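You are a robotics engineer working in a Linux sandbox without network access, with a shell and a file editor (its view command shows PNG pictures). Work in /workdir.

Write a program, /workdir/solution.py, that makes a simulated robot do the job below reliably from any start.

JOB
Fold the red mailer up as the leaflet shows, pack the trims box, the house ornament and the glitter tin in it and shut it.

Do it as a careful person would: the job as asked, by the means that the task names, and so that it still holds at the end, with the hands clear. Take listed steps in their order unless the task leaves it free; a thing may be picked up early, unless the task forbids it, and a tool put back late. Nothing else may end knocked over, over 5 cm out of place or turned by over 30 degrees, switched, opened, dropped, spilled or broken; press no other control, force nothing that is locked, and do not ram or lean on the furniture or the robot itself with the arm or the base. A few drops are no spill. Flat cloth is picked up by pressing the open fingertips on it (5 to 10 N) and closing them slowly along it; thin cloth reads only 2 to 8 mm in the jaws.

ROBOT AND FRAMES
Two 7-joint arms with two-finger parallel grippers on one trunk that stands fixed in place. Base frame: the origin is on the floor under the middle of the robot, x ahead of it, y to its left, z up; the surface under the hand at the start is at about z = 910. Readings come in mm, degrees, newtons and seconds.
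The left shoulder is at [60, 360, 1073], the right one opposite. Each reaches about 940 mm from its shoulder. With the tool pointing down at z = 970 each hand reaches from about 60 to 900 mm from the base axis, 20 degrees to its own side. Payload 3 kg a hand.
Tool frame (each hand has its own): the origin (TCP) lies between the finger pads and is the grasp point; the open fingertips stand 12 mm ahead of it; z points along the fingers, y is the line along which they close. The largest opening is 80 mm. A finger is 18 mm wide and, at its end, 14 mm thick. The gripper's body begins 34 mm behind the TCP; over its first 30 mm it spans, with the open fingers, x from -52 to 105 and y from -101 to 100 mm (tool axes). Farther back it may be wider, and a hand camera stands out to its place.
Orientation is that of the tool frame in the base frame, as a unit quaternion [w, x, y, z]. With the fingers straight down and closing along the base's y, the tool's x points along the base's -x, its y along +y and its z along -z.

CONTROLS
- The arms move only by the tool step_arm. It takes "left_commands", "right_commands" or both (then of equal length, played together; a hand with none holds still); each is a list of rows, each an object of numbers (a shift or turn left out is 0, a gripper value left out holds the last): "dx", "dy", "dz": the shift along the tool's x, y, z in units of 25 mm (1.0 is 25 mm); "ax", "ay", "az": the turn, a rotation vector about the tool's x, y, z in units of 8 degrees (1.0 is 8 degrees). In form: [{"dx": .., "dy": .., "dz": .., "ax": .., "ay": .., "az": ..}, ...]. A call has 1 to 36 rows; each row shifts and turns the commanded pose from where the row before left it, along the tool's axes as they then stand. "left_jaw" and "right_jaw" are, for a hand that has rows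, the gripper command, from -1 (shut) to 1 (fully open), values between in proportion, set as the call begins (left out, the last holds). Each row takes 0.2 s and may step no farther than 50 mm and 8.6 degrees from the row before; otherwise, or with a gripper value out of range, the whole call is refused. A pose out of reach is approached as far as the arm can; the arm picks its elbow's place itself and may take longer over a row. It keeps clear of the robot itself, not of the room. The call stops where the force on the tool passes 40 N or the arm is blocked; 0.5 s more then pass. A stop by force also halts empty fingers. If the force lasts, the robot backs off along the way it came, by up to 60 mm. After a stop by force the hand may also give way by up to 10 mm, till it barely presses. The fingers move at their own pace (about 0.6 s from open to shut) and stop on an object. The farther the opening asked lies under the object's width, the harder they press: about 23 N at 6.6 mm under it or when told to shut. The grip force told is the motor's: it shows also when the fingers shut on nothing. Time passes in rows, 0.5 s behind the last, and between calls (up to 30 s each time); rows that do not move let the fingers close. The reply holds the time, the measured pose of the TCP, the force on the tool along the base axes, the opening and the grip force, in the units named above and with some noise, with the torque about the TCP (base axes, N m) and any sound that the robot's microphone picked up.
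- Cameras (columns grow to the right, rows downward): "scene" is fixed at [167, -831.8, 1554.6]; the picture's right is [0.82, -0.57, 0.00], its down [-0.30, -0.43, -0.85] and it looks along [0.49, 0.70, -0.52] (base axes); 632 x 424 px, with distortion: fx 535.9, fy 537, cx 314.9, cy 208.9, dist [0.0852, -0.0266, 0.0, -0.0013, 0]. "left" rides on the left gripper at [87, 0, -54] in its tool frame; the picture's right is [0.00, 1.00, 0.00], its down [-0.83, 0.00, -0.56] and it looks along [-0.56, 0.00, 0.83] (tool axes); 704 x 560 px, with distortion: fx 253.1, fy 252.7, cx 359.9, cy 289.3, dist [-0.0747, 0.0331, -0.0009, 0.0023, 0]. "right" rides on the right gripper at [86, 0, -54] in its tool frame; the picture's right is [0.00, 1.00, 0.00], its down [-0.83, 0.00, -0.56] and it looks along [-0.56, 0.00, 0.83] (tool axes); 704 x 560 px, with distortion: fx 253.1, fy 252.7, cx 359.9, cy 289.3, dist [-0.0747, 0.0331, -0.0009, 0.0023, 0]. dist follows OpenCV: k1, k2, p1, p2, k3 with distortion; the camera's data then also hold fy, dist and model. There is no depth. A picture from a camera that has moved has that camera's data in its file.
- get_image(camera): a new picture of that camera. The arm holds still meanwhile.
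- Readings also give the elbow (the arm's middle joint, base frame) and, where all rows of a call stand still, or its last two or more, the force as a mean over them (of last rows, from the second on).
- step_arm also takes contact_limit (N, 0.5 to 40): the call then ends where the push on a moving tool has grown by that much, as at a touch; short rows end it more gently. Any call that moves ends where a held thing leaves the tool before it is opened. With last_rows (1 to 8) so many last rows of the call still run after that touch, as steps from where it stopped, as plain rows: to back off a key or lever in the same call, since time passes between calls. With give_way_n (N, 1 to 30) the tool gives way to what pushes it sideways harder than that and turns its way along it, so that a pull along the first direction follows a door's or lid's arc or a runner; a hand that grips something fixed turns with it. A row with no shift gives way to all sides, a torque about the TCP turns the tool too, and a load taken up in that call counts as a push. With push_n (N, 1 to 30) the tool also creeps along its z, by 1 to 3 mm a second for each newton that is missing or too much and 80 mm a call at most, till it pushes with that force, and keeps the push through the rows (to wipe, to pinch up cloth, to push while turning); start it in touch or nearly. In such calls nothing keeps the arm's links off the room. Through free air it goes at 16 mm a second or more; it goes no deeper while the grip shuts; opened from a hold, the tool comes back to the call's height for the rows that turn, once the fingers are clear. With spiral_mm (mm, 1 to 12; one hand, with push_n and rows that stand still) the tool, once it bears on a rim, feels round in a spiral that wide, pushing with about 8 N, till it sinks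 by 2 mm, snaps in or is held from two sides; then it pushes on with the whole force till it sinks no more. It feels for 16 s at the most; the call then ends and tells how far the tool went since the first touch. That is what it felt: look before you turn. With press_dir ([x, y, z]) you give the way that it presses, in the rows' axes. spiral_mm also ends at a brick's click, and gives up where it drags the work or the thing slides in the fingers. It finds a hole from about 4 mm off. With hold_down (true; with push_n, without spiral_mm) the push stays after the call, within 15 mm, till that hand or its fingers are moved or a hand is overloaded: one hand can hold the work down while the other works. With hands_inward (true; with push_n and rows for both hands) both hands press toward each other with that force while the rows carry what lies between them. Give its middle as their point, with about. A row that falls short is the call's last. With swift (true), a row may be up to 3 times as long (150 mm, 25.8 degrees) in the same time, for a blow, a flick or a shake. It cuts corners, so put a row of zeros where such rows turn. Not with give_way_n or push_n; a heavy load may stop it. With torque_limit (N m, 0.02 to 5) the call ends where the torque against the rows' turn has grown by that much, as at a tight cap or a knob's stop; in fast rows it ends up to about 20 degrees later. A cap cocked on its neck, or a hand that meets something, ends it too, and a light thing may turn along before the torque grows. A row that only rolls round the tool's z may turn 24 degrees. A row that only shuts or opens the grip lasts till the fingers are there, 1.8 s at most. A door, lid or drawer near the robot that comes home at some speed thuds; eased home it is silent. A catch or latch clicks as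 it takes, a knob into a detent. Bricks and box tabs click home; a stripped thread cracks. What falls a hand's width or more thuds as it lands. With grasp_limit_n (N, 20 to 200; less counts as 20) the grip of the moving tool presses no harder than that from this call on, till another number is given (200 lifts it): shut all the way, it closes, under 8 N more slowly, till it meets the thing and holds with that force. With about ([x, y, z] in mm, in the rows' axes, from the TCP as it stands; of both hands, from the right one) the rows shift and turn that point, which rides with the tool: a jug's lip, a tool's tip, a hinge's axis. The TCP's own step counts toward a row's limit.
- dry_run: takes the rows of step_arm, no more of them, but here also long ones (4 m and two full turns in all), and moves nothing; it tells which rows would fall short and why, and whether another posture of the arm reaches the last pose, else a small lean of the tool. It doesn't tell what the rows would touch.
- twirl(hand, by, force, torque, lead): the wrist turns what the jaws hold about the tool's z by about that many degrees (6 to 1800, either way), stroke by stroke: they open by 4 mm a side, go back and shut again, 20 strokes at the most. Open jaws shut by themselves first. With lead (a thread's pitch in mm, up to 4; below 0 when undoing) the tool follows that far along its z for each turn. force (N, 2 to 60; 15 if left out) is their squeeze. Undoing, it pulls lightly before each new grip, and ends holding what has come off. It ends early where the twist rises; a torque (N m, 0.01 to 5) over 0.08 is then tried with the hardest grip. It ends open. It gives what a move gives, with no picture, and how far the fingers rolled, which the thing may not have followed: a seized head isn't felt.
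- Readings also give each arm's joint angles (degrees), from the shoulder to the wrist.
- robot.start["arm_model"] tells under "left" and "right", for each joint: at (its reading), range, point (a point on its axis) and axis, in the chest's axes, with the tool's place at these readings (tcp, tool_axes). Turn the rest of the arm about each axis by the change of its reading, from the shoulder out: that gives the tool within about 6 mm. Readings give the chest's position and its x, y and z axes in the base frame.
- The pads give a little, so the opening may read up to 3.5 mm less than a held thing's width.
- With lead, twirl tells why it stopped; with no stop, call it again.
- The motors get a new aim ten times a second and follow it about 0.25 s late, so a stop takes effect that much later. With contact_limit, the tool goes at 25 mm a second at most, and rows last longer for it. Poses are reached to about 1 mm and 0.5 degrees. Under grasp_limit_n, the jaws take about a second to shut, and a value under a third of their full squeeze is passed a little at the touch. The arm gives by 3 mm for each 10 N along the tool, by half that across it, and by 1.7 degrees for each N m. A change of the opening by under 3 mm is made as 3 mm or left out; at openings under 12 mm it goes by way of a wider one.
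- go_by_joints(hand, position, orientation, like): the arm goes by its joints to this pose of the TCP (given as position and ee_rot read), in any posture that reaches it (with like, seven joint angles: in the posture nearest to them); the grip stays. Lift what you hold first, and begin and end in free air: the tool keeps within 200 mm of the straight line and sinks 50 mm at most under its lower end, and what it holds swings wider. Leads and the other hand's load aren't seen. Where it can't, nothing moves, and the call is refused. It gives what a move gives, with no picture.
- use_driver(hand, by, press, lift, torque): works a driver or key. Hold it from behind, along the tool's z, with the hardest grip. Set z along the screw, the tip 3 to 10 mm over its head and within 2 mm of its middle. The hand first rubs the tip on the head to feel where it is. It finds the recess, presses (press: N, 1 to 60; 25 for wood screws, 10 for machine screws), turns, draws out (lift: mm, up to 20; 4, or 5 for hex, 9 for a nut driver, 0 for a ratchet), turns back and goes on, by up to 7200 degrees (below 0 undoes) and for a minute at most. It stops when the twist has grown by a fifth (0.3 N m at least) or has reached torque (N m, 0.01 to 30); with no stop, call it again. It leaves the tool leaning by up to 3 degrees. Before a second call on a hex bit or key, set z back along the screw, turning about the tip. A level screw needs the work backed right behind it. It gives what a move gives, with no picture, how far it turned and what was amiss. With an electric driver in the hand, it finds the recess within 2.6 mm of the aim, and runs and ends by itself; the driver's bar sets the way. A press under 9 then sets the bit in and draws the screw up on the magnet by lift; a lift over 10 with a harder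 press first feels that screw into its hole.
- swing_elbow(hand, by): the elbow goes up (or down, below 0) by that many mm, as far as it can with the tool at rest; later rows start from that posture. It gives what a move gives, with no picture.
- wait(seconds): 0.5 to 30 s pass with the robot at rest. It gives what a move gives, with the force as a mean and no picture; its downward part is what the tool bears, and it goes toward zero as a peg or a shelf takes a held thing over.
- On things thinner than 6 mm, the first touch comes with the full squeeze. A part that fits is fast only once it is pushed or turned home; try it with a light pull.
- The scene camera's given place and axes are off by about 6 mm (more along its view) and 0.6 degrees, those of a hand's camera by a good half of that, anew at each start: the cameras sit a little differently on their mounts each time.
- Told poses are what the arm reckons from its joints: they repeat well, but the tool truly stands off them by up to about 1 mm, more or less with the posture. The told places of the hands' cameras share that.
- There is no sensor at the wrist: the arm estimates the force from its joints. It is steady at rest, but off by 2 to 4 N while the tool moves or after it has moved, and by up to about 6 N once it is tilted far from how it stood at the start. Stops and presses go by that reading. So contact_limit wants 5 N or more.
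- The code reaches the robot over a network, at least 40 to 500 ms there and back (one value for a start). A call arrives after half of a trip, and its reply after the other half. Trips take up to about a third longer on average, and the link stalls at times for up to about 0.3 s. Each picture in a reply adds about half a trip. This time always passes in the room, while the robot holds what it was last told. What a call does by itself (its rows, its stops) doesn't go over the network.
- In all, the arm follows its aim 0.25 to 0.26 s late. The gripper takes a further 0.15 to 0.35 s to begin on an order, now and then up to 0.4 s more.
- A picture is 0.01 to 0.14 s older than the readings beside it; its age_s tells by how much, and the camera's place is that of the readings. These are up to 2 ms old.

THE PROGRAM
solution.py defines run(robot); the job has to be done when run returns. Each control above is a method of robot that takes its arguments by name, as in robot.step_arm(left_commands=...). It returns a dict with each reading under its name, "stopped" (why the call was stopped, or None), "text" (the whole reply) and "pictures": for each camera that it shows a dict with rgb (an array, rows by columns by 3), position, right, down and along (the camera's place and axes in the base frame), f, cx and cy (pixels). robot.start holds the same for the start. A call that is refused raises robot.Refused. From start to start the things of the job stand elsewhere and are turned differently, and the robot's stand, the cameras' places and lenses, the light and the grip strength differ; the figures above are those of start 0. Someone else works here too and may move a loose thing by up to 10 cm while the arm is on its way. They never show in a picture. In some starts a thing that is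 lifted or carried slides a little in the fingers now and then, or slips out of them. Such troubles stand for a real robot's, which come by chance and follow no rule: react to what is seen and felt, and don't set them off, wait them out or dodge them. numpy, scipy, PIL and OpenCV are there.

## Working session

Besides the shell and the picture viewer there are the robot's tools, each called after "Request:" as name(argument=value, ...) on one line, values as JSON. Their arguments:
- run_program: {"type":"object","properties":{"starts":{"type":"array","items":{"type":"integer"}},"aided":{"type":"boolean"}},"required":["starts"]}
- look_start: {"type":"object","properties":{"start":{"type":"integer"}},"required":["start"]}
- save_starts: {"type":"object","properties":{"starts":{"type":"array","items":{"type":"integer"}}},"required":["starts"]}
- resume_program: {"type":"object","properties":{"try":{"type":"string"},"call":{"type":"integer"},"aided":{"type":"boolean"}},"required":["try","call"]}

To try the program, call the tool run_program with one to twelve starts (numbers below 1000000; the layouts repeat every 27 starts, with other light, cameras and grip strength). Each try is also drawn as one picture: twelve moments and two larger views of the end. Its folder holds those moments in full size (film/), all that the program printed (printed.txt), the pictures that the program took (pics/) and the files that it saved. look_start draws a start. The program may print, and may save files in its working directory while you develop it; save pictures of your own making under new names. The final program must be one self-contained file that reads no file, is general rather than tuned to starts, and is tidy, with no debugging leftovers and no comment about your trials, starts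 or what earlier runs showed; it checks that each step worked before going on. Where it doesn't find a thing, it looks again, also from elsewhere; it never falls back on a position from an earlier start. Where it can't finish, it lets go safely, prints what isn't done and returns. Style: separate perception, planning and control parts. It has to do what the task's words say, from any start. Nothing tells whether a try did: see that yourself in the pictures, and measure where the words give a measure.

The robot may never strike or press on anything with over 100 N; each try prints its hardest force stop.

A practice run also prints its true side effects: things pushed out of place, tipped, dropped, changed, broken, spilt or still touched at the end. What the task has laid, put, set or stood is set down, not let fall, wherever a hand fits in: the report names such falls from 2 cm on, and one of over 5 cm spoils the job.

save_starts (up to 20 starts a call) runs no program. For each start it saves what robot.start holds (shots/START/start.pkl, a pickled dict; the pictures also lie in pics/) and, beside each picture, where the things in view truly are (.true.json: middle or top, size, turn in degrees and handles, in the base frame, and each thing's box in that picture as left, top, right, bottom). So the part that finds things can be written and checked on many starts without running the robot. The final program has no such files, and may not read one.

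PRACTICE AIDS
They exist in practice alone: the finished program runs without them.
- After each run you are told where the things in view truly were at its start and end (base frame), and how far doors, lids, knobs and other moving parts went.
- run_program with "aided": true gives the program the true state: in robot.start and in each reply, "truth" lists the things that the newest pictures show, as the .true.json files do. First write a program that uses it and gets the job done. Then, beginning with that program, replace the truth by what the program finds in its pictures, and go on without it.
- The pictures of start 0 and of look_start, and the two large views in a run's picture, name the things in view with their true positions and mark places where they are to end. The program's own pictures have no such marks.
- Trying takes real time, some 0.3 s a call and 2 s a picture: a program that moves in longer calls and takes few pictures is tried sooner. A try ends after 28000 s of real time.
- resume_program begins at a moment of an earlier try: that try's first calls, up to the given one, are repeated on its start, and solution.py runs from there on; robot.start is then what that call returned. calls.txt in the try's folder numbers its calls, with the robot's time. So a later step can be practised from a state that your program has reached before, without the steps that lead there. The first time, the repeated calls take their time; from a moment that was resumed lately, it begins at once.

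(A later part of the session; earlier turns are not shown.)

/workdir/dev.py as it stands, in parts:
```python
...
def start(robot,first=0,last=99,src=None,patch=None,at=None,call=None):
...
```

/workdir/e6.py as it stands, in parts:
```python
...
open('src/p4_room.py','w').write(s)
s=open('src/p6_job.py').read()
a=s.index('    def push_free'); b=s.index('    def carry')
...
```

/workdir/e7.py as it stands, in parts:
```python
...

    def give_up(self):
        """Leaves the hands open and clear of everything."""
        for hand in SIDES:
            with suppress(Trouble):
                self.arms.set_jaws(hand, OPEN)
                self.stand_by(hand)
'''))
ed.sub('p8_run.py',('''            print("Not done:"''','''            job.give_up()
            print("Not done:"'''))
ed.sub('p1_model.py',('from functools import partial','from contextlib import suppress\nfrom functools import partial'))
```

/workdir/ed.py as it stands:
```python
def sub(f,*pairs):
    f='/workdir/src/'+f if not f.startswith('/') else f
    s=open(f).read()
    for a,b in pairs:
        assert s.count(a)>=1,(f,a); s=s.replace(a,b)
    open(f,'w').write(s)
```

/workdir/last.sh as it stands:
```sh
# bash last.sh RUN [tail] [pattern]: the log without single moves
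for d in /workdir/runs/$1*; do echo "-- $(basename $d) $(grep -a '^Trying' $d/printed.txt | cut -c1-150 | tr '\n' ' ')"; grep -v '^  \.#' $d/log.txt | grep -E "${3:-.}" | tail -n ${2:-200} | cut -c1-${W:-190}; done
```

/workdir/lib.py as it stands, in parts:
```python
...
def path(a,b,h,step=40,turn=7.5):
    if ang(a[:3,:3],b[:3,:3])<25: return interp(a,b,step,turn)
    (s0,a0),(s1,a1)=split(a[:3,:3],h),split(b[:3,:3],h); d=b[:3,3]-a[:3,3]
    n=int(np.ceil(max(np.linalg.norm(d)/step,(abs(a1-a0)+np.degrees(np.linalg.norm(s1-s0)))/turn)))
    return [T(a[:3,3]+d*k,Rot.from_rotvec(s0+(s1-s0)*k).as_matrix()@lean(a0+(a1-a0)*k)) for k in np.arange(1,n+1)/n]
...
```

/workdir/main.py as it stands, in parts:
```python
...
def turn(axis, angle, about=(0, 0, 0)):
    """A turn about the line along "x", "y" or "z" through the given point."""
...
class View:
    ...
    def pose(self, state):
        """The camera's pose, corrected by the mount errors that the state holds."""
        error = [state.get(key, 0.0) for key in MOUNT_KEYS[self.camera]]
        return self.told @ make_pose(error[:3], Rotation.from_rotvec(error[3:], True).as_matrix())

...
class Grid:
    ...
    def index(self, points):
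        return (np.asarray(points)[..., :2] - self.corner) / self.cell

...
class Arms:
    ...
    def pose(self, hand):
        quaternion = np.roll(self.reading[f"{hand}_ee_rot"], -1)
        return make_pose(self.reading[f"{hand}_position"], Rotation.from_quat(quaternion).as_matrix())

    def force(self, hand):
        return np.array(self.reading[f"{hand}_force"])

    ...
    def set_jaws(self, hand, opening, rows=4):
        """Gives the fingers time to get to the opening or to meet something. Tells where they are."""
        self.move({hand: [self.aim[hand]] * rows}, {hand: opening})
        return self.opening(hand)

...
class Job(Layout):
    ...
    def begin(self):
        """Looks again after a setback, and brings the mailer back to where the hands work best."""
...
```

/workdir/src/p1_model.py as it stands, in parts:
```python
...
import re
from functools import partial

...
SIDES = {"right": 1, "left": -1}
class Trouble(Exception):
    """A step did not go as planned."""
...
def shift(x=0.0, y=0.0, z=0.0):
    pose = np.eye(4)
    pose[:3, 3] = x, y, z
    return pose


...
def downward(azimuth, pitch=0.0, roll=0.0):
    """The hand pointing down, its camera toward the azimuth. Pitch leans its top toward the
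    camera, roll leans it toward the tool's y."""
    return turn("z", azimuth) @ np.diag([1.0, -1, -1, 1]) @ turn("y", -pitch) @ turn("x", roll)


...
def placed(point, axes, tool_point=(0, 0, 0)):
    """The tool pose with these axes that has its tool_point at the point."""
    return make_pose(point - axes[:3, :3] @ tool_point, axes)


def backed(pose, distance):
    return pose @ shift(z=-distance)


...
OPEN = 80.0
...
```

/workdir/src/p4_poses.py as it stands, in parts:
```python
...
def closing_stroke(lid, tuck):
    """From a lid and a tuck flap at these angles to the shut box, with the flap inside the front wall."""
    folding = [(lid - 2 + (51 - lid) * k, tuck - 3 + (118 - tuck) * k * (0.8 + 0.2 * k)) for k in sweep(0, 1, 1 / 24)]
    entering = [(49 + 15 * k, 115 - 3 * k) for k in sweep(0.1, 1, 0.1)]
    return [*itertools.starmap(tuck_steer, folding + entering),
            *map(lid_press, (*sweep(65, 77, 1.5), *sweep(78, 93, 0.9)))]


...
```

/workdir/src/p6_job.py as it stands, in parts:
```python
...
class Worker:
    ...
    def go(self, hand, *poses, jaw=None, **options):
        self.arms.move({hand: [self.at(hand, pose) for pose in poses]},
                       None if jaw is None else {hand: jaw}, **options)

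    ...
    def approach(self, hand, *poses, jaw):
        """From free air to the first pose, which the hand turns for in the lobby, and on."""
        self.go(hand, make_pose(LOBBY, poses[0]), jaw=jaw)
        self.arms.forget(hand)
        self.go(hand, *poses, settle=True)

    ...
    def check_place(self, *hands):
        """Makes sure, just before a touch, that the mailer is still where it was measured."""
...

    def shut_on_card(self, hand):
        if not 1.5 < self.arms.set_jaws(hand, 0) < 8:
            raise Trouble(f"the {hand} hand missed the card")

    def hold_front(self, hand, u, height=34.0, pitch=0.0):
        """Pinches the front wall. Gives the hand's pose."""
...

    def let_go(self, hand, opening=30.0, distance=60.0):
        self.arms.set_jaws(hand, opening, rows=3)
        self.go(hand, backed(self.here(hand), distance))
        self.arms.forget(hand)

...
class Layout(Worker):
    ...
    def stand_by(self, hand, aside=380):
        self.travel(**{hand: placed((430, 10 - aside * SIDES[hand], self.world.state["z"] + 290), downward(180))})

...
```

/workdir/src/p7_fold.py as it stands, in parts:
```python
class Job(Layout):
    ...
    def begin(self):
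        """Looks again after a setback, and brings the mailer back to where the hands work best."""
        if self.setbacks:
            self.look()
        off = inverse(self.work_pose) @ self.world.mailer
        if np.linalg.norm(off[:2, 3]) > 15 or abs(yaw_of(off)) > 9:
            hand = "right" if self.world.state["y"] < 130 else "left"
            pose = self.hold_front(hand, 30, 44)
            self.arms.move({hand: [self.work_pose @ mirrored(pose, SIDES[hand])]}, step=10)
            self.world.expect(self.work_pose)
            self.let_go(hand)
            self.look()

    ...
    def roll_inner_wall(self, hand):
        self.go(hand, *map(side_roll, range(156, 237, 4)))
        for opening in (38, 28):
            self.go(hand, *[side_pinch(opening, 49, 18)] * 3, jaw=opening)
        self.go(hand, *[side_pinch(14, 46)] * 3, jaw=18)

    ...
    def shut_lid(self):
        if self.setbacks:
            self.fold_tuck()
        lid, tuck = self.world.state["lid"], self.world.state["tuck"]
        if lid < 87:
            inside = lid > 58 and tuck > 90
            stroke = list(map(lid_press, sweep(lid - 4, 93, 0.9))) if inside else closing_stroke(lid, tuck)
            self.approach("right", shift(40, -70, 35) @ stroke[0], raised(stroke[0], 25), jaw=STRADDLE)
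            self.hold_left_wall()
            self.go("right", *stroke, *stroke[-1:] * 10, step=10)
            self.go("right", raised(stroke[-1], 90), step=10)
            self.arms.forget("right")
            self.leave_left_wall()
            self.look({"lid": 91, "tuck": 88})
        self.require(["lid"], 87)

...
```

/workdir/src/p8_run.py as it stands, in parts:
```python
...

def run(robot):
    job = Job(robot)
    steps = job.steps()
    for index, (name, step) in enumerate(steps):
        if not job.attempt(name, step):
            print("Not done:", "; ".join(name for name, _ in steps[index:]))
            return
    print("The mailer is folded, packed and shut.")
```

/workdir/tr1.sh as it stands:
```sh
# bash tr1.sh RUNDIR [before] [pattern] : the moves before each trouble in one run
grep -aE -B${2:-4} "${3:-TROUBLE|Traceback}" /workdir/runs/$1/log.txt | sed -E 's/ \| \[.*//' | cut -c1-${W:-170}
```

```bash
cd /workdir && tail -c 200 src/p7_fold.py; head -5 src/p8_run.py
awk '/^== 10/,0' runs/109_start38/log.txt | sed -E 's/ \| \[.*//; s/ t=[0-9]+//' | grep -avE "^  \.#" | cut -c1-170 | head -42
```

```text
lf.pack, name)) for name in SLOTS],
                ("fold the lid's wings", self.fold_wings),
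                ("fold the tuck flap", self.fold_tuck),
                ("shut the lid", self.shut_lid)]

    def attempt(self, name, step):
        """Does a step. After a trouble the hands go back to free air and the step begins anew, with
        a new look. Tells whether it got done."""
        for self.setbacks in range(self.TRIES):
== 10 pack the glitter tin call 517
 #523 glitter tin True [ 639 -119   91] err (array([ 0.7,  1.5,  0. , 30.7]), 0) [317.4  57.    9. ]
  #531 pack>carry:1823 stopped in row 8 (right hand): the held thing left the tool; the commanded pose is now the measured one
== TROUBLE #531 the thing left the fingers
 #541 begin>look 0.83 [575 195 -89] err [2.5 0.5 0.2]
 #547 glitter tin True [557 -89  33] err (array([  0.5,   1.4,   0. , -29.8]), 0) [285.  -24.7   9. ]
 #557 check pack>check_place:1596 0.70 [-0.1 -0.3  0. ]
 #563 glitter tin True [573 197  31] err (array([  1. ,   1.7,   0. , -29.8]), 0) [ 0.4 -2.5 12. ]
 #569 pack>look 0.85 [574 195 -89] err [ 2.4 -0.   0.2]
== 11 fold the lid's wings call 569
 #574 check hold_front>check_place:1596 0.55 [ 0.5 -1.8  1. ]
  #586 go_by_joints retire>take_posture:1456  [ 24 -27  13 147  23  27 -24] [  6 -43   3 156  33  42 -56]
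 #588 begin>look 0.83 [563 100 -90] err [2.1 0.  0.4]
 #593 check hold_front>check_place:1596 0.68 [-1.3  1.6 -0.4]
 #613 fold_wing>look 0.83 [565 100 -90] err [ 2.  -0.3  0.5] lw=92-0
 #618 check hold_front>check_place:1596 0.61 [ 1.5 -2.6  1.6]
 #638 fold_wing>look 0.84 [579 100 -90] err [1.9 0.  0.4] rw=91+1 lw=91-0
== 12 fold the tuck flap call 638
 #643 check hold_front>check_place:1596 0.61 [2.2 1.7 0.2]
 #653 begin>look 0.79 [565  89 -93] err [ 2.2 -0.   0.3] rw=77+15 lw=91-0
 #662 check hold_left_wall>check_place:1596 0.76 [-0.1 -2.4 -0.1]
  #681 go_by_joints retire>take_posture:1456  [  7 -32  30 147  37  30 -32] [  3  15 -16 123  76  97  39]
 #685 crease_tuck>look 0.81 [566  89 -93] err [ 2.5 -0.2 -0.6]+1 rw=77+14 lw=91-0
== 13 shut the lid call 685
 #694 check hold_left_wall>check_place:1596 0.66 [ 0.4 -2.2  0.2]
  #700 shut_lid:2244 stopped in row 35 (right hand): the force on the tool passed its limit at 44 N (the readings are from after th
== TROUBLE #700 stopped in row 35 (right hand): the force on the tool passed its limit at 44 N (the readings are from after the stop)
 #714 begin>look 0.79 [540  82 -93] err [2.8 0.1 0.1] l=5-4+37 rw=77+1 rt=94-5 ri=85+4 lw=91-1
 #721 begin>look 0.82 [540  82 -93] err [2.8 0.1 0.1] l=5-4+47 rw=77+1 rt=94-5 ri=85+4 lw=91-1
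 #726 check hold_front>check_place:1596 0.50 [ 3.6  6.7 -0.3]
== TROUBLE #729 the right hand missed the card
 #741 begin>look 0.75 [586  82 -82] err [ 1.4  0.3 -0.2] l=5-3+64 rw=77+1 rt=93-4 ri=85+4 lw=91+1
 #746 check hold_front>check_place:1596 0.47 [ 1.6  4.9 -0.1]
  #748 begin>hold_front:1611 stopped in row 5 (right hand): the force on the tool passed its limit at 61 N (the readings are from after the
== TROUBLE #748 stopped in row 5 (right hand): the force on the tool passed its limit at 61 N (the readings are from after the stop)
 #758 begin>look 0.78 [624  90 -73] err [1.3 0.6 0.3]+2 rw=77+1 rt=93-4 ri=85+4
 #765 begin>look 0.75 [624  89 -73] err [1.3 0.2 0.2] l=5-3+61 rw=77+1 rt=93-4 ri=85+4
 #770 check hold_front>check_place:1596 0.48 [1.5 6.  0.1]
  #772 begin>hold_front:1611 stopped in row 5 (right hand): the force on the tool passed its limit at 56 N (the readings are from after the
== TROUBLE #772 stopped in row 5 (right hand): the force on the tool passed its limit at 56 N (the readings are from after the stop)
 #782 begin>look 0.78 [660 102 -64] err [ 1.7  0.2 -0.5] l=5-3+3 rw=77+1 rt=93-4 ri=85+4
 #789 begin>look 0.77 [660 102 -64] err [ 1.8 -0.  -0.5] l=5-3+60 rw=77+1 rt=93-4 ri=85+4
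```

```bash
cd /workdir && awk '/#617 /,/#655 /' runs/109_start38/log.txt | sed -E 's/ \| \[.*//; s/ t=[0-9]+//' | cut -c1-140 | grep -aE "^  \.#"; sed -n '/^def hand_parts/,/^def wire/p' src/p1_model.py; bash tr1.sh 109_start44 4;  awk '/^== 13/,0' runs/109_start35/log.txt | sed -E 's/ \| \[.*//; s/ t=[0-9]+//' | cut -c1-150 | grep -aE "shut_lid|==|look" | head -12
```

```text
  .#617 hold_front>approach:1566 l p[ 511  142 1033] F[ 0 -1  1] w35.5 g0 llw=92
  .#620 fold_wing>hold_front:1611 l p[511 142 963] F[ 0 -2  2] w35.5 g0 llw=92
  .#621 hold_front>shut_on_card:1603 l p[511 141 963] F[-1 -2  2] w2.4 g26 llw=92
  .#623 fold_wing>approach:1564 r p[ 482 -141 1095] F[-1  1  0] w80.0 g0 llw=92
  .#625 fold_wing>approach:1566 r p[ 645  -76 1032] F[ 0  1 -2] w80.0 g0 llw=92
  .#627 fold_wings>fold_wing:2197 r p[ 625    0 1034] F[-3  1 -1] w80.0 g0 rlw=172 l=-7
  .#629 fold_wings>fold_wing:2197 r p[ 571  -86 1052] F[-1  0 -2] w80.0 g0 rlw=91 llw=92
  .#630 MOVED red mailer [565 100 912 -89] -> [577 100 911 -90   0] since 629
  .#630 fold_wing>let_go:1616 l p[511 141 963] F[ 1 -1  1] w30.5 g0 rlw=91 llw=91
  .#632 fold_wing>let_go:1617 l p[ 512  141 1073] F[ 0 -1  1] w30.5 g0 rlw=91 llw=91
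  .#634 look>retire:1573 r p[ 457  -61 1144] F[-1  0 -1] w80.0 g0 llw=91 rlw=91
  .#636 look>retire:1573 l p[ 455  260 1143] F[ 0  0 -1] w30.5 g0 rlw=91 llw=91
  .#640 hold_front>approach:1564 r p[ 496 -140 1095] F[-2  0  0] w35.9 g0 rlw=91 llw=91
  .#642 hold_front>approach:1566 r p[ 526   70 1025] F[-2  1 -1] w35.9 g0 rlw=91 llw=91
  .#645 begin>hold_front:1611 r p[526  69 956] F[-1  2  0] w35.9 g0 rlw=91
  .#646 hold_front>shut_on_card:1603 r p[526  69 956] F[-2  1  0] w2.7 g26 rlw=91
  .#647 MOVED red mailer [579 100 912 -90] -> [560 101 911 -90   0] since 646
  .#647 MOVED trims box [585 156 922  88] -> [565 157 922  88   0] since 646
  .#647 MOVED house ornament [580  45 922 -90] -> [561  45 922 -90   0] since 646
  .#647 MOVED glitter tin [578 100 922  60] -> [559 101 922  60   0] since 646
  .#647 fold_tuck>begin:1918 r p[507  70 956] F[0 0 0] w2.7 g26 rlw=91
  .#648 begin>let_go:1616 r p[507  70 955] F[ 0  0 -1] w29.7 g0 rlw=91
  .#649 begin>let_go:1617 r p[ 508   70 1016] F[-1  2 -2] w29.7 g0 rlw=91 llw=91
  .#651 MOVED red mailer [560 101 911 -90] -> [563  89 911 -93   0] since 649
  .#651 MOVED trims box [565 157 922  88] -> [571 145 922  86   0] since 649
  .#651 look>retire:1573 r p[ 450  -60 1144] F[ 0  1 -1] w29.7 g0 rlw=77 llw=91
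  .#655 crease_tuck>approach:1564 r p[ 469 -146 1095] F[ 0  1 -2] w49.7 g0 rlw=77 llw=91
def hand_parts(opening):
    """The gripper as convex parts, each given by its corners in the tool frame."""
    parts = [
        corners((-19, 19), (-101, 101), (-34,)) + corners((-26, 26), (-98, 98), (-100,)),
        corners((-34, 34), (-90, 90), (-105, -150)),
        corners((-52, -26), (-17, 17), (-45, -82)),
        [(x, y, z) for x, z in ((78, -61), (96, -48), (110, -69), (91, -83)) for y in (-14, 14)],
        [(x, y, z) for x, z in ((26, -90), (26, -102), (82, -66), (86, -78)) for y in (-6, 6)],
        [(45 * cos(a), 45 * sin(a), z) for a in range(0, 360, 45) for z in (-105, -WRIST - 50)],
    ]
    for s in (1, -1):
        pad, back = s * opening / 2, s * (opening / 2 + FINGER)
        waist = corners((-HALF_FINGER, HALF_FINGER), (pad, back), (-8,))
        parts.append(waist + corners((-HALF_FINGER, HALF_FINGER), (pad, back), (TIP,)))
        parts.append(waist + corners((-10.5, 10.5), (pad + 2 * s, back + 12 * s), (-34,)))
    return [np.array(part, float) for part in parts]


def wire_points(part, count):
  .#323 t=518 roll_first_side>roll_inner_wall:2114 r p[518   0 970] F[-2 -2 27] w18.5 g1 rfe=67 rbe=70 l=3 bw=92 fw=82
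  .#324 t=520 roll_first_side>lock_side:2120 r p[518  -3 969] F[-5 -7 26] w0.0 g24 rfe=67 rbe=70 l=3 fw=82 bw=92
  .#325 t=521 roll_first_side>lock_side:2131 r p[519  -2 968] F[ 0  0 -2] w15.8 g0 rfe=67 rbe=70 l=3 fw=82 bw=92
  #325 roll_first_side>lock_side:2131 stopped in row 2 (right hand): the force on the tool passed its limit at 40 N (the readings are from after the
== TROUBLE #325 stopped in row 2 (right hand): the force on the tool passed its limit at 40 N (the readings are from after the stop)
== 13 shut the lid call 651
  .#653 shut_lid>approach:1564 r p[ 490 -142 1095] F[ 1 -1  0] w35.7 g0 llw=92 rlw=91 tf=50
  .#655 shut_lid>approach:1566 r p[ 636  102 1155] F[-1 -2 -2] w35.7 g0 tf=50 llw=92 rlw=91
  .#666 shut_lid:2244 r p[ 540  100 1018] F[-3  1  5] w36.2 g1 llw=92 tf=110 l=63 rlw=91
  .#668 shut_lid:2244 r p[521  99 988] F[2 0 1] w36.0 g1 llw=92
  .#669 shut_lid:2244 r p[521  99 988] F[2 0 1] w35.8 g1 llw=92
  .#671 shut_lid:2245 r p[ 520   98 1077] F[ 1 -1 -1] w35.7 g0 llw=92
  .#674 shut_lid>leave_left_wall:2217 l p[ 569  277 1030] F[-3 -2 -2] w69.8 g0 llw=92
  .#676 look>retire:1573 r p[ 464  -62 1145] F[ 1 -1  0] w35.7 g0 llw=92
  .#678 look>retire:1573 l p[ 460  258 1146] F[-4  0 -2] w69.8 g0 llw=92
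 #680 shut_lid>look 0.81 [571 100 -89] err [-0.7  0.3 -0.2] lw=92-0
  .#682 look>retire:1573 r p[ 444  -32 1190] F[ 0 -2  1] w35.7 g0 llw=92
```

```bash
cd /workdir && awk '/#682 /,0' runs/109_start35/log.txt | grep -avE "^  \.#" | cut -c1-150 | head -6; awk '/^== 6/,/#324 /' runs/109_start44/log.txt | sed -E 's/ \| \[.*//; s/ t=[0-9]+//; s/roll_first_side>//; s/roll_side>//' | cut -c1-140 | tail -22 | head -20; sed -n '/^def side_roll/,/^def side_catch/p;/^def wing_press/,/^def tuck_pinch/p' src/p4_poses.py
```

```text
 #687 shut_lid>look 0.80 [572 101 -89] err [-0.5  0.7 -0.1] l=90-5 t=89-8 lw=92-1
== TROUBLE #687 the lid stands at 85 degrees
 #693 begin>look 0.77 [572 100 -89] err [-0.4  0.  -0.2] l=90-6 t=89-7 lw=92-1
 #702 check hold_left_wall>check_place:1596 0.85 [ 2.  -2.4 -0. ]
  #719 go_by_joints retire>take_posture:1456  [  7 -28  29 144  38  31 -37] [ -3  13 -12 126  76  94  39]
 #723 shut_lid>look 0.80 [572 100 -89] err [-0.5  0.2 -0.2] t=88-5 rt=88+1 lw=92-0 li=87+2
 #295 check hold_front>check_place:1596 0.91 [-0.3 -0.2 -0.3]
  .#297 hold_front:1611 l p[443 128 945] F[-1  0  0] w35.6 g0 fw=81 lfe=67 lbe=69 bw=77 rfe=68 rbe=69
  .#298 hold_front>shut_on_card:1603 l p[443 128 945] F[-1  0  1] w2.6 g34 fw=80 lfe=67 lbe=69 bw=77 rfe=68 rbe=69
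  .#300 raise_side:2102 r p[ 452 -157 1096] F[ 1 -1 -1] w49.5 g0 fw=80 lfe=67 lbe=69 bw=77 rfe=68 rbe=69
  .#302 raise_side:2103 r p[ 541 -185 1034] F[ 1  0 -2] w49.5 g0 fw=80 lfe=67 lbe=69 bw=77 rfe=68
  .#304 MOVED red mailer [507  91 912 -83] -> [506 103 960 -82  20] since 302
  .#304 raise_side:2104 l p[ 442  149 1003] F[-1  0  1] w2.6 g35 fw=64 lfe=67 low=3 lbe=69 bw=75 rfe=68
  .#305 raise_side:2105 r p[ 537 -149 1000] F[ 1 -1 -2] w49.5 g0 fw=63 lfe=67 low=3 lbe=69 bw=75 rfe=68 rbe=68
  .#307 MOVED red mailer [506 103 960 -82] -> [510  91 912 -83   0] since 305
  .#307 raise_side:2106 r p[ 530  -96 1006] F[ 0 -2 -1] w49.5 g0 l p[445 128 948] F[ 1  1 10] w2.6 g35 fw=80 lfe=67 rfe=68 rbe=68 lbe=69 bw=
  .#308 roll_first_side:2066 l p[450 129 949] F[-2  2 13] w2.6 g35 lfe=67 rfe=68 rbe=68 lbe=69 bw=75
  .#310 roll_first_side:2067 r p[512  -6 998] F[ 0 -2  0] w49.5 g0 rfe=68 lfe=67 rbe=68 lbe=69 bw=75
  .#311 let_go:1616 l p[450 129 949] F[-1  1  3] w19.5 g0 fw=83 rfe=68 lfe=67 rbe=68 lbe=69 bw=75
  .#312 let_go:1617 l p[ 448  129 1005] F[0 0 0] w19.5 g0 rfe=68 rbe=68 fw=83 lfe=67 lbe=69 bw=75
  .#314 roll_first_side:2069 l p[ 519  157 1202] F[-2  1 -2] w0.0 g28 rfe=68 rbe=68 fw=83 bw=75
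  .#316 roll_first_side:2070 l p[ 666  145 1132] F[ 0  2 -1] w0.0 g27 rfe=68 rbe=68 fw=83 bw=75
  .#318 roll_first_side:2072 l p[ 559  132 1132] F[-1  0 -1] w0.0 g27 rfe=68 rbe=68 l=2 fw=83 bw=92
  .#320 roll_inner_wall:2111 r p[516   3 970] F[-6  6 19] w48.8 g0 rfe=68 rbe=68 l=2 bw=92 fw=83
  .#321 roll_inner_wall:2113 r p[517   8 969] F[-2 -9 21] w38.9 g4 rfe=68 rbe=69 l=3 bw=92 fw=82
  .#322 roll_inner_wall:2113 r p[517   5 970] F[ 0 -1 21] w28.1 g1 rfe=67 rbe=69 l=3 fw=82 bw=92
def side_roll(angle):
    """The inner fingertip behind the side flap, whose end points that far round from the counter.
    Up to 90 degrees the whole flap rises; from there on its inner wall rolls in."""
    lean = np.interp(angle, (0, 55, 130, 180, 200), (55, 40, 40, 10, 0))
    axes = downward(-90, np.interp(angle, (70, 110), (0, 18)), -lean)
    v = np.interp(angle, (65, 100, 150, 200), (0, -18, -18, -7))
    if angle <= 90:
        finger = (np.interp(angle, (70, 90), (0, HALF_FINGER)), ROLL_OPENING / 2 + FINGER, TIP)
        return placed(apply(folded(("outer", angle)), (OUTER_U + 122, v, 0)), axes, finger)
    hinge = flat_pose(OUTER_U - np.interp(angle, (90, 180), (0, 4)), v, 69.4, 0) @ turn("y", -angle)
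    radius = np.interp(angle, (90, 125, 150, 180, 240), (52, 48, 35, 31, 45))
    finger = (HALF_FINGER, ROLL_OPENING / 2 + np.interp(angle + lean, (165, 185), (FINGER, 0)), TIP)
    return placed(apply(hinge, (radius, 0, -CARD / 2)), axes, finger)


def side_catch(roll, pivot, angle, gap):
def wing_press(angle):
    """The tip of one open finger on the outside of the wing of the upright lid."""
    wing = folded(("back", np.interp(angle, (60, 120), (89.5, 87.5))),
                  ("lid", np.interp(angle, (0, 15, 60, 110, 170), (0, 4, 2, -3, -9))), ("wing", angle))
    axes = downward(-90, np.interp(angle, (0, 140), (0, 40)), -18)
    tip = np.array(corners((-HALF_FINGER, HALF_FINGER), (OPEN / 2, OPEN / 2 + FINGER), (TIP,)))
    stand_off = (apply(axes, tip - tip.mean(0)) @ wing[:3, 2]).max()
    point = apply(wing, (WING_U + np.interp(angle, (0, 90), (42, 36)), LID_V + 56, -stand_off))
    return placed(point, axes, tip.mean(0))


def tuck_pinch(lid, angle):
```

```bash
cd /workdir && grep -ah "roll_inner_wall" runs/10[589]*/log.txt | sed -E 's/.* F\[ *(-?[0-9]+) +(-?[0-9]+) +(-?[0-9]+)\].*/\3/' | sort -n | uniq -c | tr '\n' ';' ; python - <<'E'
import ed
s=open('src/p8_run.py').read(); i=s.index('\n\ndef run(')
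open('src/p7_fold.py','a').write(s[:i]+'''
    def give_up(self):
        """Leaves the hands open and clear of everything."""
        for hand in SIDES:
            with suppress(Trouble):
                self.arms.set_jaws(hand, OPEN)
                self.stand_by(hand)
''')
open('src/p8_run.py','w').write(s[i:])
ed.sub('p8_run.py',('''            print("Not done:"''','''            job.give_up()
            print("Not done:"'''))
ed.sub('p1_model.py',('from functools import partial','from contextlib import suppress\nfrom functools import partial'))
ed.sub('p4_poses.py',('''def wing_press(''','''SIDE_HOLD = placed((95.5, -32, 56), downward(-90, 28))      # leans away from the lid's folded flaps


def wing_press('''))
ed.sub('p6_job.py',('''    def let_go(self''','''    def hold_side(self, hand):
        """Pinches the hand's own side wall, once that is rolled in. Gives the hand's pose."""
        self.approach(hand, shift(x=60) @ backed(SIDE_HOLD, 90), backed(SIDE_HOLD, 60), jaw=34)
        self.check_place(hand)
        self.go(hand, SIDE_HOLD, step=15, settle=True)
        self.shut_on_card(hand, 5, 13)
        return SIDE_HOLD

    def let_go(self'''),('''    def shut_on_card(self, hand):
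        if not 1.5 < self.arms.set_jaws(hand, 0) < 8:''','''    def shut_on_card(self, hand, least=1.5, most=8.0):
        if not least < self.arms.set_jaws(hand, 0) < most:'''))
ed.sub('p7_fold.py',('''            pose = self.hold_front(hand, 30, 44)
''','''            pose = self.hold_side(hand) if self.world.state["left wing"] > 45 else self.hold_front(hand, 30, 44)
'''),('closing_stroke(lid, tuck)','closing_stroke(lid, min(tuck, 75))'),
('''        for opening in (38, 28):
''','''        if self.arms.force(hand)[2] > 14:
            raise Trouble(f"the {hand} wall didn't roll in")
        for opening in (38, 28):
'''))
E
bash build.sh; python -c "import main"; grep -an "^== 1[23]" runs/109_start38/log.txt; sed -n '/^def closing_stroke/,/^SLOTS/p' src/p4_poses.py
```

```text
      9 -2;     23 -1;      1   #392 roll_second_side>roll_inner_wall:2114 stopped in row 4 (left hand): the held thing left the tool; the commanded pose is now the measured one;     48 0;     36 1;     36 2;     26 3;     22 4;     16 5;      5 6;      3 7;      1 8;      1 19;      2 21;      1 27;447:== 12 fold the tuck flap call 638 t=1023
486:== 13 shut the lid call 685 t=1100
def closing_stroke(lid, tuck):
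    """From a lid and a tuck flap at these angles to the shut box, with the flap inside the front wall."""
    folding = [(lid - 2 + (51 - lid) * k, tuck - 3 + (118 - tuck) * k * (0.8 + 0.2 * k)) for k in sweep(0, 1, 1 / 24)]
    entering = [(49 + 15 * k, 115 - 3 * k) for k in sweep(0.1, 1, 0.1)]
    return [*itertools.starmap(tuck_steer, folding + entering),
            *map(lid_press, (*sweep(65, 77, 1.5), *sweep(78, 93, 0.9)))]


def fold_reached(pose, tool_point, wall):
    """How far the "front" or "back" wall is folded while that point of the tool presses on it."""
    _, v, z = apply(pose, tool_point)
    return bearing(v - BACK_V if wall == "back" else FRONT_V - v, z - CARD / 2) + 1.5


SLOTS = {"trims box": -1, "house ornament": 1, "glitter tin": 0}
```

```bash
cd /workdir && cat > solution.py <<'E'
import sys; sys.path.insert(0,'/workdir')
import dev; from main import *
def patch(job):
    ft=job.fold_tuck
    def f():
        ft()
        if job.setbacks: return
        w=job.work_pose
        for d in (shift(-80,30)@turn('z',20),shift(60,-20)@turn('z',-20),np.eye(4)):
            job.work_pose=w@d; job.begin()
    job.fold_tuck=f
def run(robot): dev.start(robot,first=12,src='109_start38',patch=patch)
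E
```

```text
(no output)
```

Request:
resume_program(try="109_start38", call=638, aided=true)

```text
start 38: the program crashed; ended at 1024 s after 0 calls; force stops 0; side effects: none; picture: runs/110_start38/film.png
truly, at the start (base frame, mm): red mailer middle [644.0, 201.0, 911.0], turned -108.0 degrees; trims box middle [756.0, -109.0, 919.0], turned 145.0 degrees; red mailer inside top [648.0, 200.0, 913.0], turned -108.0 degrees; house ornament middle [542.0, -161.0, 919.0], turned -127.0 degrees; glitter tin middle [477.0, 35.0, 919.0], turned -19.0 degrees; snowy tree middle [565.0, -257.0, 957.0], turned -90.0 degrees; red mailer front wall middle [560.0, 228.0, 911.0], turned to 0.0 degrees (shut 90.0, open 0.0); red door gable middle [502.0, -350.0, 975.0], turned -135.0 degrees; window wall middle [442.0, -290.0, 949.0], turned -135.0 degrees; window wall middle [472.0, -320.0, 949.0], turned -135.0 degrees; blue window gable middle [531.0, -380.0, 975.0], turned -135.0 degrees; red mailer left front ear middle [598.0, 341.0, 911.0], turned to -0.0 degrees (shut 90.0, open 0.0); snowy tree middle [618.0, -310.0, 957.0], turned -90.0 degrees; red mailer right front ear middle [525.0, 114.0, 911.0], turned to -0.0 degrees (shut 90.0, open 0.0); wall holder middle [487.0, -335.0, 919.0], turned -135.0 degrees; red mailer left outer wall middle [684.0, 327.0, 911.0], turned to -0.0 degrees (shut 90.0, open 0.0)
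truly, at the end (base frame, mm): red mailer middle [577.0, 100.0, 911.0], turned -90.0 degrees; trims box middle [582.0, 156.0, 922.0], turned 88.0 degrees; house ornament middle [579.0, 45.0, 922.0], turned -89.0 degrees; glitter tin middle [576.0, 100.0, 922.0], turned 60.0 degrees; red mailer right lid wing middle [608.0, 14.0, 1032.0], turned to 91.9 degrees (shut 90.0, open 0.0); red mailer left lid wing middle [607.0, 186.0, 1032.0], turned to 91.9 degrees (shut 90.0, open 0.0); red mailer right wall top middle [578.0, 5.0, 980.0], turned to 88.7 degrees (shut 90.0, open 0.0); red mailer left wall top middle [576.0, 195.0, 980.0], turned to 89.9 degrees (shut 90.0, open 0.0); red mailer right outer wall middle [578.0, 2.0, 946.0], turned to 89.6 degrees (shut 90.0, open 0.0); red mailer left outer wall middle [576.0, 199.0, 946.0], turned to 89.6 degrees (shut 90.0, open 0.0); red mailer tuck flap middle [634.0, 100.0, 1115.0], turned to 1.2 degrees (shut 90.0, open 0.0); red mailer right inner wall middle [578.0, 9.0, 946.0], turned to 90.7 degrees (shut 90.0, open 0.0); red mailer left inner wall middle [576.0, 191.0, 946.0], turned to 89.5 degrees (shut 90.0, open 0.0); red mailer lid middle [633.0, 100.0, 1032.0], turned to -0.5 degrees (shut 90.0, open 0.0); red mailer front wall middle [524.0, 100.0, 945.0], turned to 91.1 degrees (shut 90.0, open 0.0); window wall middle [442.0, -290.0, 949.0], turned -135.0 degrees
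truly, parts that move: red mailer front wall turns from 90 (shut) to 0 (open) degrees: 0 at the start, 0 to 151.4 on the way, 91.1 at the end; red mailer left front ear turns from 90 (shut) to 0 (open) degrees: -0 at the start, -43.7 to 122.6 on the way, 89.5 at the end; red mailer right front ear turns from 90 (shut) to 0 (open) degrees: -0 at the start, -43.7 to 124.4 on the way, 89.5 at the end; red mailer left outer wall turns from 90 (shut) to 0 (open) degrees: -0 at the start, -0 to 90.3 on the way, 89.6 at the end; red mailer right wall top turns from 90 (shut) to 0 (open) degrees: 0 at the start, -0.4 to 99.1 on the way, 88.7 at the end; red mailer right outer wall turns from 90 (shut) to 0 (open) degrees: -0 at the start, -1.8 to 90.4 on the way, 89.6 at the end; red mailer right inner wall turns from 90 (shut) to 0 (open) degrees: 0 at the start, 0 to 109.6 on the way, 90.7 at the end; red mailer right back ear turns from 90 (shut) to 0 (open) degrees: 0 at the start, -28.2 to 134.8 on the way, 89.5 at the end
Traceback (most recent call last):
  File "solution.py", line 12, in run
    def run(robot): dev.start(robot,first=12,src='109_start38',patch=patch)
                    ~~~~~~~~~^^^^^^^^^^^^^^^^^^^^^^^^^^^^^^^^^^^^^^^^^^^^^^
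  File "/workdir/dev.py", line 75, in start
    job.arms.robot=None; pickle.dump({**job.__dict__,'n':p.n},open('job%d.pkl'%i,'wb')); job.arms.robot=p
                         ~~~~~~~~~~~^^^^^^^^^^^^^^^^^^^^^^^^^^^^^^^^^^^^^^^^^^^^^^^^^^^
AttributeError: Can't get local object 'patch.<locals>.f'
```

```bash
cd /workdir && sed -i "s/pickle.dump({\*\*job.__dict__,'n':p.n}/pickle.dump({**{k:v for k,v in job.__dict__.items() if not callable(v)},'n':p.n}/" dev.py
```

```text
(no output)
```

Request:
resume_program(try="109_start38", call=638, aided=true)

```text
start 38: the program ran to its end; ended at 1234 s after 129 calls; force stops 0; side effects: none; picture: runs/111_start38/film.png
truly, at the start (base frame, mm): red mailer middle [644.0, 201.0, 911.0], turned -108.0 degrees; trims box middle [756.0, -109.0, 919.0], turned 145.0 degrees; red mailer inside top [648.0, 200.0, 913.0], turned -108.0 degrees; house ornament middle [542.0, -161.0, 919.0], turned -127.0 degrees; glitter tin middle [477.0, 35.0, 919.0], turned -19.0 degrees; snowy tree middle [565.0, -257.0, 957.0], turned -90.0 degrees; red mailer front wall middle [560.0, 228.0, 911.0], turned to 0.0 degrees (shut 90.0, open 0.0); red door gable middle [502.0, -350.0, 975.0], turned -135.0 degrees; window wall middle [442.0, -290.0, 949.0], turned -135.0 degrees; window wall middle [472.0, -320.0, 949.0], turned -135.0 degrees; blue window gable middle [531.0, -380.0, 975.0], turned -135.0 degrees; red mailer left front ear middle [598.0, 341.0, 911.0], turned to -0.0 degrees (shut 90.0, open 0.0); snowy tree middle [618.0, -310.0, 957.0], turned -90.0 degrees; red mailer right front ear middle [525.0, 114.0, 911.0], turned to -0.0 degrees (shut 90.0, open 0.0); wall holder middle [487.0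, -335.0, 919.0], turned -135.0 degrees; red mailer left outer wall middle [684.0, 327.0, 911.0], turned to -0.0 degrees (shut 90.0, open 0.0)
truly, at the end (base frame, mm): red mailer right wall top middle [559.0, 4.0, 980.0], turned to 87.8 degrees (shut 90.0, open 0.0); red mailer left wall top middle [559.0, 195.0, 979.0], turned to 92.4 degrees (shut 90.0, open 0.0); red mailer left front ear middle [529.0, 195.0, 944.0], turned to 89.5 degrees (shut 90.0, open 0.0); red mailer right front ear middle [529.0, 5.0, 944.0], turned to 89.5 degrees (shut 90.0, open 0.0); red mailer left lid wing middle [561.0, 186.0, 952.0], turned to 91.6 degrees (shut 90.0, open 0.0); red mailer right lid wing middle [561.0, 13.0, 952.0], turned to 91.5 degrees (shut 90.0, open 0.0); red mailer left outer wall middle [559.0, 198.0, 946.0], turned to 89.6 degrees (shut 90.0, open 0.0); red mailer right outer wall middle [559.0, 1.0, 946.0], turned to 89.6 degrees (shut 90.0, open 0.0); red mailer right inner wall middle [559.0, 8.0, 946.0], turned to 91.6 degrees (shut 90.0, open 0.0); red mailer left inner wall middle [559.0, 191.0, 946.0], turned to 87.0 degrees (shut 90.0, open 0.0); red mailer lid middle [560.0, 100.0, 977.0], turned to 91.4 degrees (shut 90.0, open 0.0); red mailer front wall middle [505.0, 100.0, 945.0], turned to 89.3 degrees (shut 90.0, open 0.0); window wall middle [442.0, -290.0, 949.0], turned -135.0 degrees; snowy tree middle [565.0, -257.0, 957.0], turned -90.0 degrees; window wall middle [472.0, -320.0, 949.0], turned -135.0 degrees; red door gable middle [502.0, -350.0, 975.0], turned -135.0 degrees
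truly, parts that move: red mailer front wall turns from 90 (shut) to 0 (open) degrees: 0 at the start, 0 to 91.1 on the way, 89.3 at the end; red mailer left front ear turns from 90 (shut) to 0 (open) degrees: -0 at the start, -0 to 89.5 on the way, 89.5 at the end; red mailer right front ear turns from 90 (shut) to 0 (open) degrees: -0 at the start, -0 to 89.5 on the way, 89.5 at the end; red mailer left outer wall turns from 90 (shut) to 0 (open) degrees: -0 at the start, -0 to 90.3 on the way, 89.6 at the end; red mailer right lid wing turns from 90 (shut) to 0 (open) degrees: 91.9 at the start, 91.5 to 91.9 on the way, 91.5 at the end; red mailer left lid wing turns from 90 (shut) to 0 (open) degrees: 91.9 at the start, 91.6 to 91.9 on the way, 91.6 at the end; red mailer right wall top turns from 90 (shut) to 0 (open) degrees: 88.7 at the start, 87.8 to 89.2 on the way, 87.8 at the end; red mailer left wall top turns from 90 (shut) to 0 (open) degrees: 89.9 at the start, 89.9 to 94.1 on the way, 92.4 at the end
```

```bash
cd /workdir && bash last.sh 111 30 | cut -c1-150
```

```text
-- 111_start38 
== 12 fold the tuck flap call 638 t=1024
 #643 check hold_side>check_place:1600 0.65 [-0.2  1.6  0. ]
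 #652 begin>look 0.82 [561  98 -90] err [ 2.2 -0.5  0.1] rbe~89 rw=91+1 rt=88+1 lfe~89 lbe~89 lw=91-0
 #661 check hold_left_wall>check_place:1600 0.89 [-1.  -2.2 -0.2]
  #680 go_by_joints retire>take_posture:1460  [  8 -30  29 146  37  30 -35] [  3  12 -18 128  76  96  39]
 #684 crease_tuck>look 0.81 [561  98 -90] err [ 2.5 -0.6  0.2] t=50+1 rw=91+1 rt=88+1 lfe~89 lbe~89 lw=91-0 lt=93-4 li=86+3
 #689 check hold_side>check_place:1600 0.62 [-1.3  2.1  0.2]
  #698 go_by_joints retire>take_posture:1460  [ 11  -7  22 125  36  36 -56] [  7 -43   2 156  33  42 -56]
 #702 begin>look 0.84 [590 178 -70] err [ 1.7  0.3 -0.1] t=50+1 rw=91+1 rt=88+2 lfe~89 lbe~89 lw=91-0 lt=93-4 li=86+3
 #707 check hold_side>check_place:1600 0.73 [ 0.1 -0.   0.4]
 #720 begin>look 0.87 [ 542   41 -109] err [ 1.9 -0.4 -0.4] t=50+1 rw=91+1 rt=88+2 lbe~89 lw=91-0 lt=92-3 li=87+2
 #725 check hold_side>check_place:1600 0.71 [-0.5  1.6  0.2]
 #738 begin>look 0.83 [561  99 -90] err [ 2.3 -1.  -0.1] t=50+1 rw=91+1 rt=87+2 ri=91-2 lbe~89 lw=91-0 lt=92-3 li=87+2
== 13 shut the lid call 738 t=1173
 #747 check hold_left_wall>check_place:1600 0.76 [-0.1 -2.1 -0. ]
 #767 shut_lid>look 0.81 [561  99 -90] err [ 2.4 -0.9 -0.2] t=88-5 rt=87+2 ri=91-2 lbe~89 lw=91-0 lt=92-3 li=87+2
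== END call 767 t=1233
```

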